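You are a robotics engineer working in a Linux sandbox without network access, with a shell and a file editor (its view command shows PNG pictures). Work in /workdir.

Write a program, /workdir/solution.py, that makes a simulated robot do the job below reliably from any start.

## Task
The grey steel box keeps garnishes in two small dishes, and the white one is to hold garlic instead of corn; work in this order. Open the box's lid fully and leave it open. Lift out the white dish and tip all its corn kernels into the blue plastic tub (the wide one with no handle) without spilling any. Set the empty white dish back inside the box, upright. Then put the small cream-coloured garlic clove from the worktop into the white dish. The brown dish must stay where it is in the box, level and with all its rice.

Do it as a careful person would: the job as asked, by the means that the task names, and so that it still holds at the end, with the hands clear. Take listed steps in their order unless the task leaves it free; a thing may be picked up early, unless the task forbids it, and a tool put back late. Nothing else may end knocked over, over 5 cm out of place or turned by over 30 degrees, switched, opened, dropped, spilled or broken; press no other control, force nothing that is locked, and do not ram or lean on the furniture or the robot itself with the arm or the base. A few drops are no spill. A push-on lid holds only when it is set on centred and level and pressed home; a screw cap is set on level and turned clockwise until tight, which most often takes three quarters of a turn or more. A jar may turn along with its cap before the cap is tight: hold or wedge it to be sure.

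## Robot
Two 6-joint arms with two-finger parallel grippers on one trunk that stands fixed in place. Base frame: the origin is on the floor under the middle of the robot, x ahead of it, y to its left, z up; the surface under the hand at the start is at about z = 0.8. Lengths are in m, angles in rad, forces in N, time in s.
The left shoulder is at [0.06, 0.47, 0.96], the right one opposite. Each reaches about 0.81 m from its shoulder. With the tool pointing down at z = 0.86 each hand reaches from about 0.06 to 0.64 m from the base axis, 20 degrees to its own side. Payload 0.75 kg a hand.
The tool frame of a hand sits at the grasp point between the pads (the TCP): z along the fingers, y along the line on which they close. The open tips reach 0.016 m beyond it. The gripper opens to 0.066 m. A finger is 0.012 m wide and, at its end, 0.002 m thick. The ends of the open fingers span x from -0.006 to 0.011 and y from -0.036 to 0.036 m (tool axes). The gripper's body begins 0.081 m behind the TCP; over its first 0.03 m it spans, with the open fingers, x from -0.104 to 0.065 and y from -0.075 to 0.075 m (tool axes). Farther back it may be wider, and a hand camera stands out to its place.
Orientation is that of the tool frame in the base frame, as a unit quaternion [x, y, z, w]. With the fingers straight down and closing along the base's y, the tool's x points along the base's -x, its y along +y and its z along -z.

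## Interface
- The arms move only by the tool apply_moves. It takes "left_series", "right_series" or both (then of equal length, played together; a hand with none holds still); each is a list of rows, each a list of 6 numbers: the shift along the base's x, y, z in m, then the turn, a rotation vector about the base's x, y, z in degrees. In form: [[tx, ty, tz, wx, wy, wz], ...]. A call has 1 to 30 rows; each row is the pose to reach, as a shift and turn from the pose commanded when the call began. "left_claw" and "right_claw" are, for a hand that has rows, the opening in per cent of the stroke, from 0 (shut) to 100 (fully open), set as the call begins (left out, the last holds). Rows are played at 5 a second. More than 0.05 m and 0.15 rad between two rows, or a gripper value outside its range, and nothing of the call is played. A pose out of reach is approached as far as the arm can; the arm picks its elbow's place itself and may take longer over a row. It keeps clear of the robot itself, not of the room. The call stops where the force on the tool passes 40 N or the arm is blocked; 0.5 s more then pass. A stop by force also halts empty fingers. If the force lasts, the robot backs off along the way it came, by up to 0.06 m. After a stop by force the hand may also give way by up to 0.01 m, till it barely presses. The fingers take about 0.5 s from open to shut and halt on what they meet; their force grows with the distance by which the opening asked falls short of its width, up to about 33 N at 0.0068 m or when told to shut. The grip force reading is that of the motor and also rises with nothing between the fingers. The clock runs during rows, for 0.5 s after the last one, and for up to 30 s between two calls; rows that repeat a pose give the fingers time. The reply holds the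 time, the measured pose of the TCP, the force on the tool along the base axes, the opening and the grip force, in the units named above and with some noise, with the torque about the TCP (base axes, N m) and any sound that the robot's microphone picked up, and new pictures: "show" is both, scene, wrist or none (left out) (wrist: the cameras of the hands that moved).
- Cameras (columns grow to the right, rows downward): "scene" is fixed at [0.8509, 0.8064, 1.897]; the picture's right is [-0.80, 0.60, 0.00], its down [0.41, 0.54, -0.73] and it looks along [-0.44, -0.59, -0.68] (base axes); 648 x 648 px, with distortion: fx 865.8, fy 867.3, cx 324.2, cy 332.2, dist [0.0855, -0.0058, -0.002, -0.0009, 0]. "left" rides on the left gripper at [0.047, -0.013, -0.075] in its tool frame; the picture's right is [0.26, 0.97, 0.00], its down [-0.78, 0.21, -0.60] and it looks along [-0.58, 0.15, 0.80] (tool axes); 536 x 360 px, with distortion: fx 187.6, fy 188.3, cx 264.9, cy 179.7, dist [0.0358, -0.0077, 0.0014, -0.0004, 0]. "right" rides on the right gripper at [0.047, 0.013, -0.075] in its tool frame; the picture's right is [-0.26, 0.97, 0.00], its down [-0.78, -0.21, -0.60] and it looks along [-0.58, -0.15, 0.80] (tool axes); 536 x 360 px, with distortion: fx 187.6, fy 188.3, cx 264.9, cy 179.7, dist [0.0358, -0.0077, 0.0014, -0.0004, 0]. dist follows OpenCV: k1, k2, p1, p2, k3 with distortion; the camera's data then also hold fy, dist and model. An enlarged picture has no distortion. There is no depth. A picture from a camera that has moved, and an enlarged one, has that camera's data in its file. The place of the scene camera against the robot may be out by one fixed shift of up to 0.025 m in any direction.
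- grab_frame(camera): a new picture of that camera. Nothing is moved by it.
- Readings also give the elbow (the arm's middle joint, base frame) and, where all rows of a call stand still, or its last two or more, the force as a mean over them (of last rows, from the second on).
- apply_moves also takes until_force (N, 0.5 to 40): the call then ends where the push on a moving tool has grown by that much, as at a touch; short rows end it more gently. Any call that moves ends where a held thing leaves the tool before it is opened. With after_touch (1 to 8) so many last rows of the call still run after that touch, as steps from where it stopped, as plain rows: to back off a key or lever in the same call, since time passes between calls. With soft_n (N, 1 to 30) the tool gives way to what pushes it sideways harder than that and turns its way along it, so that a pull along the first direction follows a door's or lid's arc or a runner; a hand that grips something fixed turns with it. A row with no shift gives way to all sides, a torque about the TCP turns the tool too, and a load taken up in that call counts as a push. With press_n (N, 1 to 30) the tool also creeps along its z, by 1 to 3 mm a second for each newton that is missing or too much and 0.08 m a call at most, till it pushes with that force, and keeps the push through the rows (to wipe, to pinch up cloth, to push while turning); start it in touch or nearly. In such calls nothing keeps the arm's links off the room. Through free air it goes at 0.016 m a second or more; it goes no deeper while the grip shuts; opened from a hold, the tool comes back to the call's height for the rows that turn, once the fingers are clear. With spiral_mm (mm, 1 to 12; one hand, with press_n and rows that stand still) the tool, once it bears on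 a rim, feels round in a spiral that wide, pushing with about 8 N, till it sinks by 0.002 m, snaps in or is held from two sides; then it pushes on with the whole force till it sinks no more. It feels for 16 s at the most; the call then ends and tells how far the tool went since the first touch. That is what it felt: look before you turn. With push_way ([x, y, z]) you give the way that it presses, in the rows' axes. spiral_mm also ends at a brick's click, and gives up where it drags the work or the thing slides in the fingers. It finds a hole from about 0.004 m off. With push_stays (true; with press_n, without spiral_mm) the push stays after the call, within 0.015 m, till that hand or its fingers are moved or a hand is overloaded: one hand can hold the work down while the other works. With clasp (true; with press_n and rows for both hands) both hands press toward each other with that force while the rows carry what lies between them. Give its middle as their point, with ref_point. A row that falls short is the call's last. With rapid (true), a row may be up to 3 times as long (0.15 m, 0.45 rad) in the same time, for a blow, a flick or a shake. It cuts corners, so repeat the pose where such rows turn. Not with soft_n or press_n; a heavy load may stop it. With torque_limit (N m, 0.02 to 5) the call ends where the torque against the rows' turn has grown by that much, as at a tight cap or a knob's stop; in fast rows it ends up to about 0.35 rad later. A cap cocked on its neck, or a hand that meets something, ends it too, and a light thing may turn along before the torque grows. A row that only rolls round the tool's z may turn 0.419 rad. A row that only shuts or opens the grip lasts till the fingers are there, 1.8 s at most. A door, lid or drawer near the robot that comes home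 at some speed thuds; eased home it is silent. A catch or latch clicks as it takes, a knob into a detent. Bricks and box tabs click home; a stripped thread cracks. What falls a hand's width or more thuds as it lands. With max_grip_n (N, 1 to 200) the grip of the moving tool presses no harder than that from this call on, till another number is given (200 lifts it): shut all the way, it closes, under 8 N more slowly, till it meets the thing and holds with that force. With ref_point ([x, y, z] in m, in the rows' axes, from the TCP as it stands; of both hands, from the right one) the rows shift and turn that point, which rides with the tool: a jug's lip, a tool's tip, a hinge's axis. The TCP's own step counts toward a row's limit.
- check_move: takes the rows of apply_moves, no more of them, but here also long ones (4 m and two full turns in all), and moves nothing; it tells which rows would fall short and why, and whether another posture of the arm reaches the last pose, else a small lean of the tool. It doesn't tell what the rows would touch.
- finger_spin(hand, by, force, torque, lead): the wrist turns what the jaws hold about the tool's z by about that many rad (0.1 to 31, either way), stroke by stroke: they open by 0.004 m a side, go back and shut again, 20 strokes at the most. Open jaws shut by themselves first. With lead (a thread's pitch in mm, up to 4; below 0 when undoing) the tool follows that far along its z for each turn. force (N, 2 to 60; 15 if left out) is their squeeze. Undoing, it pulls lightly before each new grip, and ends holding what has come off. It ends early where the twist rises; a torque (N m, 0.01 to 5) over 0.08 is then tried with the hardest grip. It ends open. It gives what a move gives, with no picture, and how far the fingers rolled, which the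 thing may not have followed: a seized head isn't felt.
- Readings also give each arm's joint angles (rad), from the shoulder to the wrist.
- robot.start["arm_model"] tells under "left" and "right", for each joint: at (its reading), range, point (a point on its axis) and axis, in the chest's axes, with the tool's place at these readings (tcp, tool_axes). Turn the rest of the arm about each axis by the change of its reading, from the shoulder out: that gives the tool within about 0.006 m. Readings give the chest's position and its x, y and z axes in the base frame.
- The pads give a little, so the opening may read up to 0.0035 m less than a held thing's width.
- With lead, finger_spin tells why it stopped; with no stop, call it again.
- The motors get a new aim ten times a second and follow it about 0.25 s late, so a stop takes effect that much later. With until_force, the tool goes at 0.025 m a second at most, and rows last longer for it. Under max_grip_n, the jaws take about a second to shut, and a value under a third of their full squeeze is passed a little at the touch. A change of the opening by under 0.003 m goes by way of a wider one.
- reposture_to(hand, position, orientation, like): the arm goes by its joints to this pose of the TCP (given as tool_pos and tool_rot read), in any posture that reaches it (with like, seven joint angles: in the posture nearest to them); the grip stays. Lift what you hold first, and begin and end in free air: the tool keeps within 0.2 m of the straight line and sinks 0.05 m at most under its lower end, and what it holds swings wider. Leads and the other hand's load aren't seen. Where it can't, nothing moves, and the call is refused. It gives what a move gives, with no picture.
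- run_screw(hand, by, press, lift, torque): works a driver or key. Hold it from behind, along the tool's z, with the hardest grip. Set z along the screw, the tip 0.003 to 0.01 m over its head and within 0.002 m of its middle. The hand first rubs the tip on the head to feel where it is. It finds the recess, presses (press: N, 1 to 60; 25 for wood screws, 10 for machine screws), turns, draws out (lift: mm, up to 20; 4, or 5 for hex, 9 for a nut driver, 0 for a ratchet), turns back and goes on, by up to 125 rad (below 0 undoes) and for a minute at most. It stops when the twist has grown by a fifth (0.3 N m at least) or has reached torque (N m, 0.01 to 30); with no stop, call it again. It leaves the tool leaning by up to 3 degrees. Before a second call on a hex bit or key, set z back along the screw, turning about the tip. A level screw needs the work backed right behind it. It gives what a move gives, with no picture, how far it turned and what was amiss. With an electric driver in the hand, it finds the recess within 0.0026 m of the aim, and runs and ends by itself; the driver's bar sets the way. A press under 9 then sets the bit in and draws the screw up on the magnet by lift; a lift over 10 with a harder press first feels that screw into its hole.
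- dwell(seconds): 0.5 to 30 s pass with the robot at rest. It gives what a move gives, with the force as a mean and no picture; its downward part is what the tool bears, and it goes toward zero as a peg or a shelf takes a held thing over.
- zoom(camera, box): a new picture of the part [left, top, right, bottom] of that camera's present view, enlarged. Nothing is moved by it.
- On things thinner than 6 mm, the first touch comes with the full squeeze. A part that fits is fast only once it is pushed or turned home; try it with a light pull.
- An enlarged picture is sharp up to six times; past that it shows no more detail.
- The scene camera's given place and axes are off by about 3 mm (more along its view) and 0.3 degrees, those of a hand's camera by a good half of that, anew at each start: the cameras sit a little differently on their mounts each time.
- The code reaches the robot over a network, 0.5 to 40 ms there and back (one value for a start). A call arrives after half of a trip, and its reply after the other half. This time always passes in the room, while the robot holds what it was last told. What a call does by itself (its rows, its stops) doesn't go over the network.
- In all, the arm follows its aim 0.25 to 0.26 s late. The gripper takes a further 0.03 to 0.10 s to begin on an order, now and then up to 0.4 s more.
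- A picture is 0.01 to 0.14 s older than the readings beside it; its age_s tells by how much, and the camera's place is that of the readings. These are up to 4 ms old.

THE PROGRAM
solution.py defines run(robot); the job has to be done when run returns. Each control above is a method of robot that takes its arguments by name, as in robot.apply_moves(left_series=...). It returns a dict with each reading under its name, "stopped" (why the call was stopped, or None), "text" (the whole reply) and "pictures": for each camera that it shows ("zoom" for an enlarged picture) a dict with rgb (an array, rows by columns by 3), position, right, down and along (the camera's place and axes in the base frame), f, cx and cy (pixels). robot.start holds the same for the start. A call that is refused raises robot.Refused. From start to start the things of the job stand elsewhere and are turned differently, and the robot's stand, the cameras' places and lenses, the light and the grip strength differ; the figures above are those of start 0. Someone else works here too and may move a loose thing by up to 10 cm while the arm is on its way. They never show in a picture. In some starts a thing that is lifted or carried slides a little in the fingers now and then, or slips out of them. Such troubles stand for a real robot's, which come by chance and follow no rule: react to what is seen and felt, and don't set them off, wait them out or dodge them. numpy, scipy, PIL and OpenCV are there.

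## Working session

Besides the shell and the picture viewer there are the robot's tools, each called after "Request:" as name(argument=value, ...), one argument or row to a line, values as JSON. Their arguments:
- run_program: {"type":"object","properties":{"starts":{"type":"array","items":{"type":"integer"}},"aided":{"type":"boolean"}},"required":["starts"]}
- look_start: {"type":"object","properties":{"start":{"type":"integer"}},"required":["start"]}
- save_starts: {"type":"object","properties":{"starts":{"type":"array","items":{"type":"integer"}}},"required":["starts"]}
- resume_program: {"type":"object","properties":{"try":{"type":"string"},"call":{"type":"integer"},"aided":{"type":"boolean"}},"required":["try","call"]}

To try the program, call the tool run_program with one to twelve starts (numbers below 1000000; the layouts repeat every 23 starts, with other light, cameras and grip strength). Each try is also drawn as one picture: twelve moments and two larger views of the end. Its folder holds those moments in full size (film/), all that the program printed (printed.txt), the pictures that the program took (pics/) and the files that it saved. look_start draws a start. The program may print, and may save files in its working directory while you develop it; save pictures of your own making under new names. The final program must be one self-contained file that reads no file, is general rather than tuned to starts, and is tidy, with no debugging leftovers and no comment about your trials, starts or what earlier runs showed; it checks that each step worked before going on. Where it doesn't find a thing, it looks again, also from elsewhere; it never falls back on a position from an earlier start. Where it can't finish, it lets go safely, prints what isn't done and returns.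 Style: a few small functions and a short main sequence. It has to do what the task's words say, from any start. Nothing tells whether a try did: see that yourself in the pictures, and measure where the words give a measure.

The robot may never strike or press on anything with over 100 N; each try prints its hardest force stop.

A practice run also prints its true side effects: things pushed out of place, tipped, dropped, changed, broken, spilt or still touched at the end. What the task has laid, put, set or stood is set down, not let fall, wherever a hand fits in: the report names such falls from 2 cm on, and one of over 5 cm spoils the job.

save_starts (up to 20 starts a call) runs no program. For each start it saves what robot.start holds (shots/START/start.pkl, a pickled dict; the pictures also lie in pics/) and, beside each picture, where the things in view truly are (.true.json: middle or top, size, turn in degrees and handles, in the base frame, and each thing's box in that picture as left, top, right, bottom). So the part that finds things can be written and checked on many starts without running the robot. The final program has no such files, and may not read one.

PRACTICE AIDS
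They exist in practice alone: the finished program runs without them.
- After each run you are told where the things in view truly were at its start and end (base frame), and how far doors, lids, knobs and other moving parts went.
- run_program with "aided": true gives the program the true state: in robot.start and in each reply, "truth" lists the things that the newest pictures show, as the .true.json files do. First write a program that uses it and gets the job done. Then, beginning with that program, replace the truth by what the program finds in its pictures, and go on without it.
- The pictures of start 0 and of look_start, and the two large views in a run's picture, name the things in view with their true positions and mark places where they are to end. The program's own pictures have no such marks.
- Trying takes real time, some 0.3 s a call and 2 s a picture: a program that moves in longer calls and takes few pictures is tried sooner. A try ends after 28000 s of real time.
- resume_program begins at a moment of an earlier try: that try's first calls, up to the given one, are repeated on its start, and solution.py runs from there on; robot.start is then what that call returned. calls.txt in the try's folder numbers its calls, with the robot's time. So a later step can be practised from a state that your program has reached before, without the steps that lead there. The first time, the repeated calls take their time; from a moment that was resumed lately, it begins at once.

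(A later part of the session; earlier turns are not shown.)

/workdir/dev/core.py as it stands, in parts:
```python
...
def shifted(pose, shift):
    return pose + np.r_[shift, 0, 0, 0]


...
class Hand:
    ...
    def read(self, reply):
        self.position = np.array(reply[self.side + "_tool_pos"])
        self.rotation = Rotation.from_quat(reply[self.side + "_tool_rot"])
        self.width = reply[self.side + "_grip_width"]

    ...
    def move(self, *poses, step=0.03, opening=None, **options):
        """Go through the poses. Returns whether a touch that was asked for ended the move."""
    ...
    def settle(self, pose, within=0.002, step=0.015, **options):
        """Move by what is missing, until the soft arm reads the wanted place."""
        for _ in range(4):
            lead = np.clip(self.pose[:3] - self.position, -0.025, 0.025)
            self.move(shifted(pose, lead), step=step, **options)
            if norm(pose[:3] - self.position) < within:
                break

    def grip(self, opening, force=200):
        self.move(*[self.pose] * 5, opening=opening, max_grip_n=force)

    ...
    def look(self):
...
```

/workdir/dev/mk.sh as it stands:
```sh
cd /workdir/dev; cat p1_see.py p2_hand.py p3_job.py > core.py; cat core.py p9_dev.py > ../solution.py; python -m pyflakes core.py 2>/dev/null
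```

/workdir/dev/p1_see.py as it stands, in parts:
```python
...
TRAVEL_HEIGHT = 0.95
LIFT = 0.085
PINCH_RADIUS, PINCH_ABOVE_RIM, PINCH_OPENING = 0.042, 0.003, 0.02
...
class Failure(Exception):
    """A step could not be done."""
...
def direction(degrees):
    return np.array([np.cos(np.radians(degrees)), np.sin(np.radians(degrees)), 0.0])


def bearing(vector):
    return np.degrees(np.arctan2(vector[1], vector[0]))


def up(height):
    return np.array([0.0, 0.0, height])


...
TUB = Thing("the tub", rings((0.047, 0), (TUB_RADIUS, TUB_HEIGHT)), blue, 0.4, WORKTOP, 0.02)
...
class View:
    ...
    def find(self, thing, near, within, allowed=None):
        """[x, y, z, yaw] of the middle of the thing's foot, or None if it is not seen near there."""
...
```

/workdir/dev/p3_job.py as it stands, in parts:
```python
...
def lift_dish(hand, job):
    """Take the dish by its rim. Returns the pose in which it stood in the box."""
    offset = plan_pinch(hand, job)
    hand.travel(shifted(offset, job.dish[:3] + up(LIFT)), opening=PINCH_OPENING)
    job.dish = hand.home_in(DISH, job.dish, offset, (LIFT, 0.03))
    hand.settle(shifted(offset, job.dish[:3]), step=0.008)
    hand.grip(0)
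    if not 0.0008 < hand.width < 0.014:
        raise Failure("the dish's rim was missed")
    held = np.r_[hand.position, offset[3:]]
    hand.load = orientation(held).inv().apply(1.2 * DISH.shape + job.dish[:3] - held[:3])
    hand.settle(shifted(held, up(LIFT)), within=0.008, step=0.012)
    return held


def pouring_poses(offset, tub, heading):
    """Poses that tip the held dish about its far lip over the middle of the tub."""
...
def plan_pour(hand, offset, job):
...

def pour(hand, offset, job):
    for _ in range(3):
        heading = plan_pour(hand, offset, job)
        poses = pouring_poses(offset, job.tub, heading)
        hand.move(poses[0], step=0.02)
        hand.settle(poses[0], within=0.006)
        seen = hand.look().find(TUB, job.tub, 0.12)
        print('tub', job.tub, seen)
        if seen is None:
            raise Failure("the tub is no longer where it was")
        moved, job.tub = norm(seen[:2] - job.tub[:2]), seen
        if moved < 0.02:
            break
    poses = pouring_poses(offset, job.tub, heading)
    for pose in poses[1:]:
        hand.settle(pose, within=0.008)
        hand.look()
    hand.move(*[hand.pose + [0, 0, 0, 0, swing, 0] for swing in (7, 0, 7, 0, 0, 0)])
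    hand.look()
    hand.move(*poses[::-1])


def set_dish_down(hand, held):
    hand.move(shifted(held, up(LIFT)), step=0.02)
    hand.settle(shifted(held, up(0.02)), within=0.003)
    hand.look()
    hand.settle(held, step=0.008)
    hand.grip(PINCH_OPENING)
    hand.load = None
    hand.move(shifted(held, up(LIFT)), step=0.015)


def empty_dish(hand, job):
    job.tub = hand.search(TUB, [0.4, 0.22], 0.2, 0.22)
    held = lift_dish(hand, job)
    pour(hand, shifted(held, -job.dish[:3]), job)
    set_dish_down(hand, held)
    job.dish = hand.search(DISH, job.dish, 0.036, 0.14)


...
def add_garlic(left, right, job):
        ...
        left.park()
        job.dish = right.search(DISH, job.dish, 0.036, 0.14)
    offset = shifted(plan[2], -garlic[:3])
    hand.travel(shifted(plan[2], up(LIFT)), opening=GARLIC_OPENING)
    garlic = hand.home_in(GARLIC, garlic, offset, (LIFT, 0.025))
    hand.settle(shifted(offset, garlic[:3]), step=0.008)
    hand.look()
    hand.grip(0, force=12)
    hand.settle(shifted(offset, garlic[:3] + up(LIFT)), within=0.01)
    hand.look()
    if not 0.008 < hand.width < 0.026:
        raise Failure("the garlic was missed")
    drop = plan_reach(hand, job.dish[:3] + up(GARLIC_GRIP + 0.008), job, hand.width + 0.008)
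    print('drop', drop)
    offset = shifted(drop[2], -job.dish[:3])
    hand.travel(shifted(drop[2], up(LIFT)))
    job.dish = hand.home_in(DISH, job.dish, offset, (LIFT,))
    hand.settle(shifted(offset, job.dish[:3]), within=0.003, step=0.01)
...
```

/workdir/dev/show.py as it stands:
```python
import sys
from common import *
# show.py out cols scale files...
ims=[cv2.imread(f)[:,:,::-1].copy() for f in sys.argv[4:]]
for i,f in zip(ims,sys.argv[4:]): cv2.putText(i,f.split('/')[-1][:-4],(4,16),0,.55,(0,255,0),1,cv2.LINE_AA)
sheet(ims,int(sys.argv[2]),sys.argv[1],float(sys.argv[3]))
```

View /tmp/a.png

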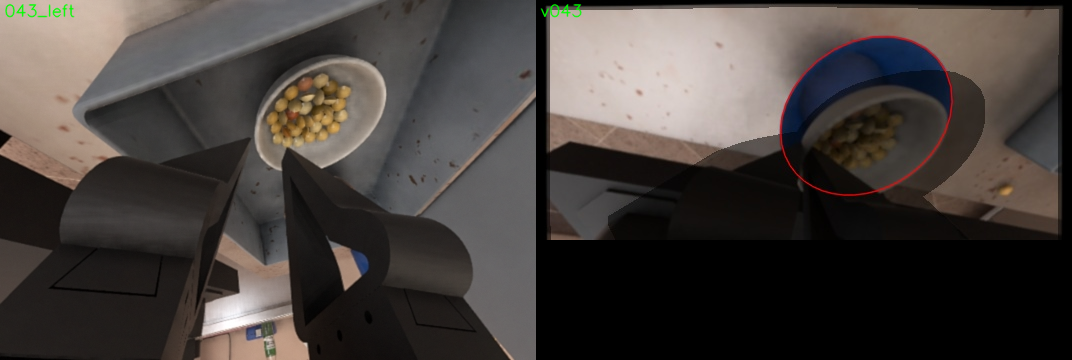

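```bash
cd /workdir/dev; python - <<'E'
s=open('p3_job.py').read()
s=s.replace("    hand.settle(shifted(held, up(LIFT)), within=0.008, step=0.012)\n","    hand.move(shifted(held, up(CARRY)), step=0.012)\n")
old=s[s.index("def pour(hand"):s.index("def empty_dish")]
new='''def pour(hand, offset, job):
    for _ in range(3):
        heading = plan_pour(hand, offset, job)
        beside = 0.08 * direction(bearing(-offset) + heading - offset[3]) + up(0.015)
        hand.move(shifted(pouring_poses(offset, job.tub, heading)[0], beside), step=0.02)
        seen = hand.look().find(TUB, job.tub, 0.12)
        if seen is None:
            raise Failure("the tub is no longer where it was")
        moved, job.tub = norm(seen[:2] - job.tub[:2]), seen
        if moved < 0.02:
            break
    poses = pouring_poses(offset, job.tub, heading)
    for pose in poses:
        hand.move(pose)
        hand.robot.grab_frame(camera='scene')
    hand.move(*[hand.pose + [0, 0, 0, 0, swing, 0] for swing in (7, 0, 7, 0, 0, 0)])
    hand.look()
    hand.move(*poses[::-1])


def set_dish_down(hand, held):
    hand.move(shifted(held, up(CARRY)), step=0.02)
    hand.settle(shifted(held, up(0.02)), within=0.003)
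    hand.look()
    hand.settle(held, step=0.008)
    hand.grip(PINCH_OPENING)
    hand.load = None
    hand.move(shifted(held, up(LIFT)), step=0.015)


'''
s=s.replace(old,new)
s=s.replace("    hand.settle(shifted(offset, garlic[:3] + up(LIFT)), within=0.01)\n","    hand.move(shifted(offset, garlic[:3] + up(LIFT)), step=0.015)\n")
open('p3_job.py','w').write(s)
s=open('p1_see.py').read()
s=s.replace("LIFT = 0.085","LIFT, CARRY = 0.085, 0.13")
open('p1_see.py','w').write(s)
E
sh mk.sh
```

```text
(no output)
```

Request:
run_program(
  starts=[1],
  aided=true,
)

```text
start 1: the program ran to its end; ended at 131 s after 84 calls; force stops 0; side effects: garlic clove is still touched; picture: runs/010_start1/film.png
truly, at the start (base frame, m): cash box lid middle [0.429, -0.12, 0.873], turned to -0.0 degrees (shut 0.0, open 100.0); plastic tub middle [0.337, 0.235, 0.845], turned -77.0 degrees; garlic clove middle [0.278, -0.071, 0.807], turned 143.0 degrees; cash box hook middle [0.331, -0.131, 0.834], turned to 80.0 degrees (shut 0.0, open 80.0); cash box middle [0.43, -0.12, 0.832], turned -90.0 degrees; press lever middle [0.65, -0.1, 0.997], turned to 115.0 degrees (shut -14.0, open 115.0); press plate middle [0.647, 0.215, 0.933], turned to 105.0 degrees (shut 0.0, open 105.0)
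truly, at the end (base frame, m): cash box lid middle [0.544, -0.119, 0.953], turned to 100.0 degrees (shut 0.0, open 100.0); dip dish middle [0.431, -0.066, 0.819], turned -93.0 degrees; plastic tub middle [0.337, 0.235, 0.845], turned -77.0 degrees; cash box top [0.431, -0.119, 0.804], turned -90.0 degrees; garlic clove middle [0.276, -0.063, 0.935], turned 137.0 degrees; dip dish middle [0.431, -0.179, 0.819], turned -90.0 degrees; cash box hook middle [0.332, -0.129, 0.834], turned to 80.0 degrees (shut 0.0, open 80.0); cash box middle [0.431, -0.119, 0.832], turned -90.0 degrees; press lever middle [0.65, -0.1, 0.997], turned to 115.0 degrees (shut -14.0, open 115.0); plastic cup middle [0.57, -0.45, 0.854], turned -90.0 degrees; tortilla press middle [0.65, 0.071, 0.843], turned -90.0 degrees; sealed salt shaker middle [0.7, -0.18, 0.844], turned -90.0 degrees
truly, parts that move: cash box lid turns from 0 (shut) to 100 (open) degrees: -0 at the start, -0 to 100 on the way, 100 at the end; cash box hook turns from 0 (shut) to 80 (open) degrees: 80 at the start, 80 to 80 on the way, 80 at the end; press lever turns from -14 (shut) to 115 (open) degrees: 115 at the start, 115 to 115 on the way, 115 at the end; press plate turns from 0 (shut) to 105 (open) degrees: 105 at the start, 105 to 105 on the way, 105 at the end; kitchen scale tare button slides from 0 (shut) to 2 (open) mm: -0 at the start, -0 to -0 on the way, -0 at the end; second utensil cabinet drawer slides from 0 (shut) to 475 (open) mm: 0 at the start, 0 to 0 on the way, 0 at the end
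ose, **options)
    ~~~~~~~~~^^^^^^^^^^^^^^^^^^^^^^^^
  File "solution.py", line 601, in _m
    try: return _move(s, *p, **k)
                ~~~~~^^^^^^^^^^^^
  File "solution.py", line 292, in move
    reply = self.robot.apply_moves(**{self.side + "_series": np.array(series).tolist()}, **options)
  File "solution.py", line 590, in f
    rep = getattr(s.r, n)(**k); s.log.append((n, k, rep)); _S['n'] = len(s.log)-1; _S['rep'] = rep; return rep
    return self._answer()
           ~~~~~~~~~~~~^^
Refused: row 1 steps farther than a row can; nothing moved
```

```bash
cd /workdir/runs/010_start1; tail -n +38 mylog.txt | cut -c1-200 ; python ../../dev/show.py /tmp/a.png 3 1 $(ls v*.jpg | tail -n +9); python ../../dev/show.py /tmp/b.png 4 .7 $(ls pics/*scene.png | tail -4)
```

```text
37 l t68 to [ 0.3978 -0.045   0.835 ] [-55.  18.  67.] err [-0.7  3.8  5.3] F [ 4. -6.  7.] w 0.0201  
38 l t69 to [ 0.3984 -0.0441  0.8303] [-55.  18.  67.] err [-1.6  3.3  5.2] F [ 2. -4.  4.] w 0.0201  
39 l t71 to [ 0.3984 -0.0441  0.8303] [-55.  18.  67.] err [-1.   3.8  3.3] F [-1.  2.  5.] w 0.0021  
40 l t74 to [ 0.3974 -0.0403  0.9636] [-55.  18.  67.] err [ -3.2   3.9 -30.3] F [ -2.   3. -10.] w 0.0021  
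pour (0.026245278424558698, 0.03525005293916293, 70)
41 l t78 to [0.329  0.2682 0.9689] [70.  3. 67.] err [ 0.   1.3 -1. ] F [ 13. -12.   2.] w 0.0021  
  see 42 l the tub [0.3393 0.239  0.7948 1.8658] vs truth [ 2.3  4.  -5.2] [0.72, 0.97, -0.98]
43 l t80 to [0.3387 0.1881 0.9517] [70.  3. 67.] err [-2.1  5.8  2.9] F [-10.  12.  -6.] w 0.0021  
45 l t81 to [0.3409 0.1941 0.9777] [ 70. -27.  67.] err [-0.3  2.4 -6. ] F [15. -9. -1.] w 0.0021  
47 l t83 to [0.3506 0.2209 0.9847] [ 70. -62.  67.] err [-1.6  2.2  6.3] F [ 2. -2.  4.] w 0.0021  
49 l t84 to [0.3654 0.2615 0.9728] [ 70. -97.  67.] err [-1.8  2.4  6.3] F [-4. -1.  3.] w 0.0015  
51 l t86 to [0.3654 0.2615 0.9728] [ 70. -97.  67.] err [-0.5  2.9  5.2] F [-2. -0.  4.] w 0.0015  
53 l t90 to [0.3387 0.1881 0.9517] [70.  3. 67.] err [-3.6  5.6  3.3] F [-11.  12.  -5.] w 0.0015  
54 l t94 to [ 0.3974 -0.0403  0.9636] [-55.  18.  67.] err [-3.5  4.7 -1.9] F [-19.  26.  -9.] w 0.0015  
55 l t96 to [ 0.4009 -0.045   0.8555] [-55.  18.  67.] err [-1.6  3.6  3.1] F [ 3. -6.  5.] w 0.0023  
56 l t96 to [ 0.399  -0.0439  0.8505] [-55.  18.  67.] err [-0.9  4.5  0.3] F [ 4. -7.  4.] w 0.0023  
57 l t97 to [ 0.3983 -0.0448  0.8533] [-55.  18.  67.] err [-0.6  5.7 -3. ] F [-5. 10. -0.] w 0.0023  
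58 l t98 to [ 0.398  -0.046   0.8566] [-55.  18.  67.] err [-2.5  7.7 -6.5] F [-14.  22.  -2.] w 0.0023  
60 l t99 to [ 0.3999 -0.048   0.8401] [-55.  18.  67.] err [-3.   7.6 -2.7] F [-14.  22.   2.] w 0.0023  
61 l t100 to [ 0.4004 -0.0479  0.8363] [-55.  18.  67.] err [-2.5  6.  -0. ] F [-6.  8.  2.] w 0.0023  
62 l t101 to [ 0.3999 -0.0463  0.8336] [-55.  18.  67.] err [-1.7  4.   1.4] F [ 5. -8.  5.] w 0.0023  
63 l t101 to [ 0.3991 -0.0443  0.8322] [-55.  18.  67.] err [-1.   1.9  1.6] F [ 14. -20.   8.] w 0.0023  
64 l t104 to [ 0.3991 -0.0443  0.8322] [-55.  18.  67.] err [-1.2  2.   2. ] F [-8. 11. -2.] w 0.0202  
65 l t106 to [ 0.3974 -0.0403  0.9186] [-55.  18.  67.] err [ -5.    6.2 -27.6] F [-2.  4. -8.] w 0.0202  
66 l t108 to [ 0.4058 -0.0233  0.9646] [-55.  20.   0.] err [ -2.8   2.3 -20.9] F [ 18. -27.   3.] w 0.0202  
  see 67 l the white dish [ 0.432  -0.0641  0.8034  0.7112] vs truth [ 1.   1.9 -0.6] [0.67, 0.89, -0.87]
68 l t111 to [0.31   0.05   1.0635] [-59.   0.   0.] err [ -0.2   1.  -17.4] F [ 0. -0. -8.] w 0.0202  
  see 69 l the garlic [ 0.2744 -0.0598  0.8001 -1.2393] vs truth [-3.6 11.2  0.1] [0.21, 0.8, -0.82]
garlic [ 0.2744 -0.0598  0.8001 -1.2393] [(0.018, 0.028977142714572617, array([  0.2744,  -0.0598,   0.8171, -67.982 ,   0.    ,   0.    ])), (0.018, 0.01929407408731048, array([ 0.2744, -0.0598,  0.8
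70 l t118 to [ 0.2744 -0.0598  0.9021] [-68.   0.   0.] err [-0.2  4.9 -0.4] F [  6. -13.   5.] w 0.0402  
71 l t118 to [ 0.2745 -0.0647  0.9026] [-68.   0.   0.] err [-0.6  6.7  0.9] F [-12.  33.  -5.] w 0.0402  
  see 72 l the garlic [ 0.2808 -0.0671  0.7964 -0.5017] vs truth [ 2.8  3.9 -3.6] [0.28, 0.83, -0.82]
73 l t120 to [ 0.2814 -0.0738  0.8375] [-68.   0.   0.] err [-3.1  6.4 -0.3] F [-13.  30.   0.] w 0.0402  
  see 74 l the garlic [ 0.2835 -0.0675  0.7946  1.3945] vs truth [ 5.5  3.5 -5.4] [0.23, 0.85, -0.8]
75 l t122 to [ 0.2866 -0.074   0.8118] [-68.   0.   0.] err [-2.8  3.3  5.5] F [ 2. -8.  5.] w 0.0402  
76 l t123 to [ 0.2863 -0.0708  0.8061] [-68.   0.   0.] err [-2.8  1.4  7.2] F [ 10. -28.  12.] w 0.0398  
77 l t124 to [ 0.2863 -0.0689  0.8044] [-68.   0.   0.] err [-2.8 -0.3  9. ] F [ 11. -28.  12.] w 0.0398  
78 l t124 to [ 0.2863 -0.0673  0.8026] [-68.   0.   0.] err [-2.9 -1.6 10.8] F [ 12. -30.  11.] w 0.0397  
80 l t128 to [ 0.2863 -0.0673  0.8026] [-68.   0.   0.] err [ 6.2  4.  10.6] F [ 4. -4. 10.] w 0.0155  
81 l t130 to [ 0.2835 -0.0675  0.8966] [-68.   0.   0.] err [ -1.6   8.1 -24.7] F [-2.  6. -8.] w 0.0154  
drop (0.010291017633200344, 0.017791017633200346, array([   0.432 ,   -0.0641,    0.8284,  -85.1515,   30.    , -180.    ]))
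83 l t130 to [ 0.432  -0.0641  0.9134] [ -85.   30. -180.] err [-149.7    1.4   28. ] F [-5. 12. -1.] w 0.0154  REACH , approached as far as the arm can: row 2 (row 2: the arm is stretched; short by 0
right_tool_pos: [0.2981, -0.3305, 1.1004]
right_t
```

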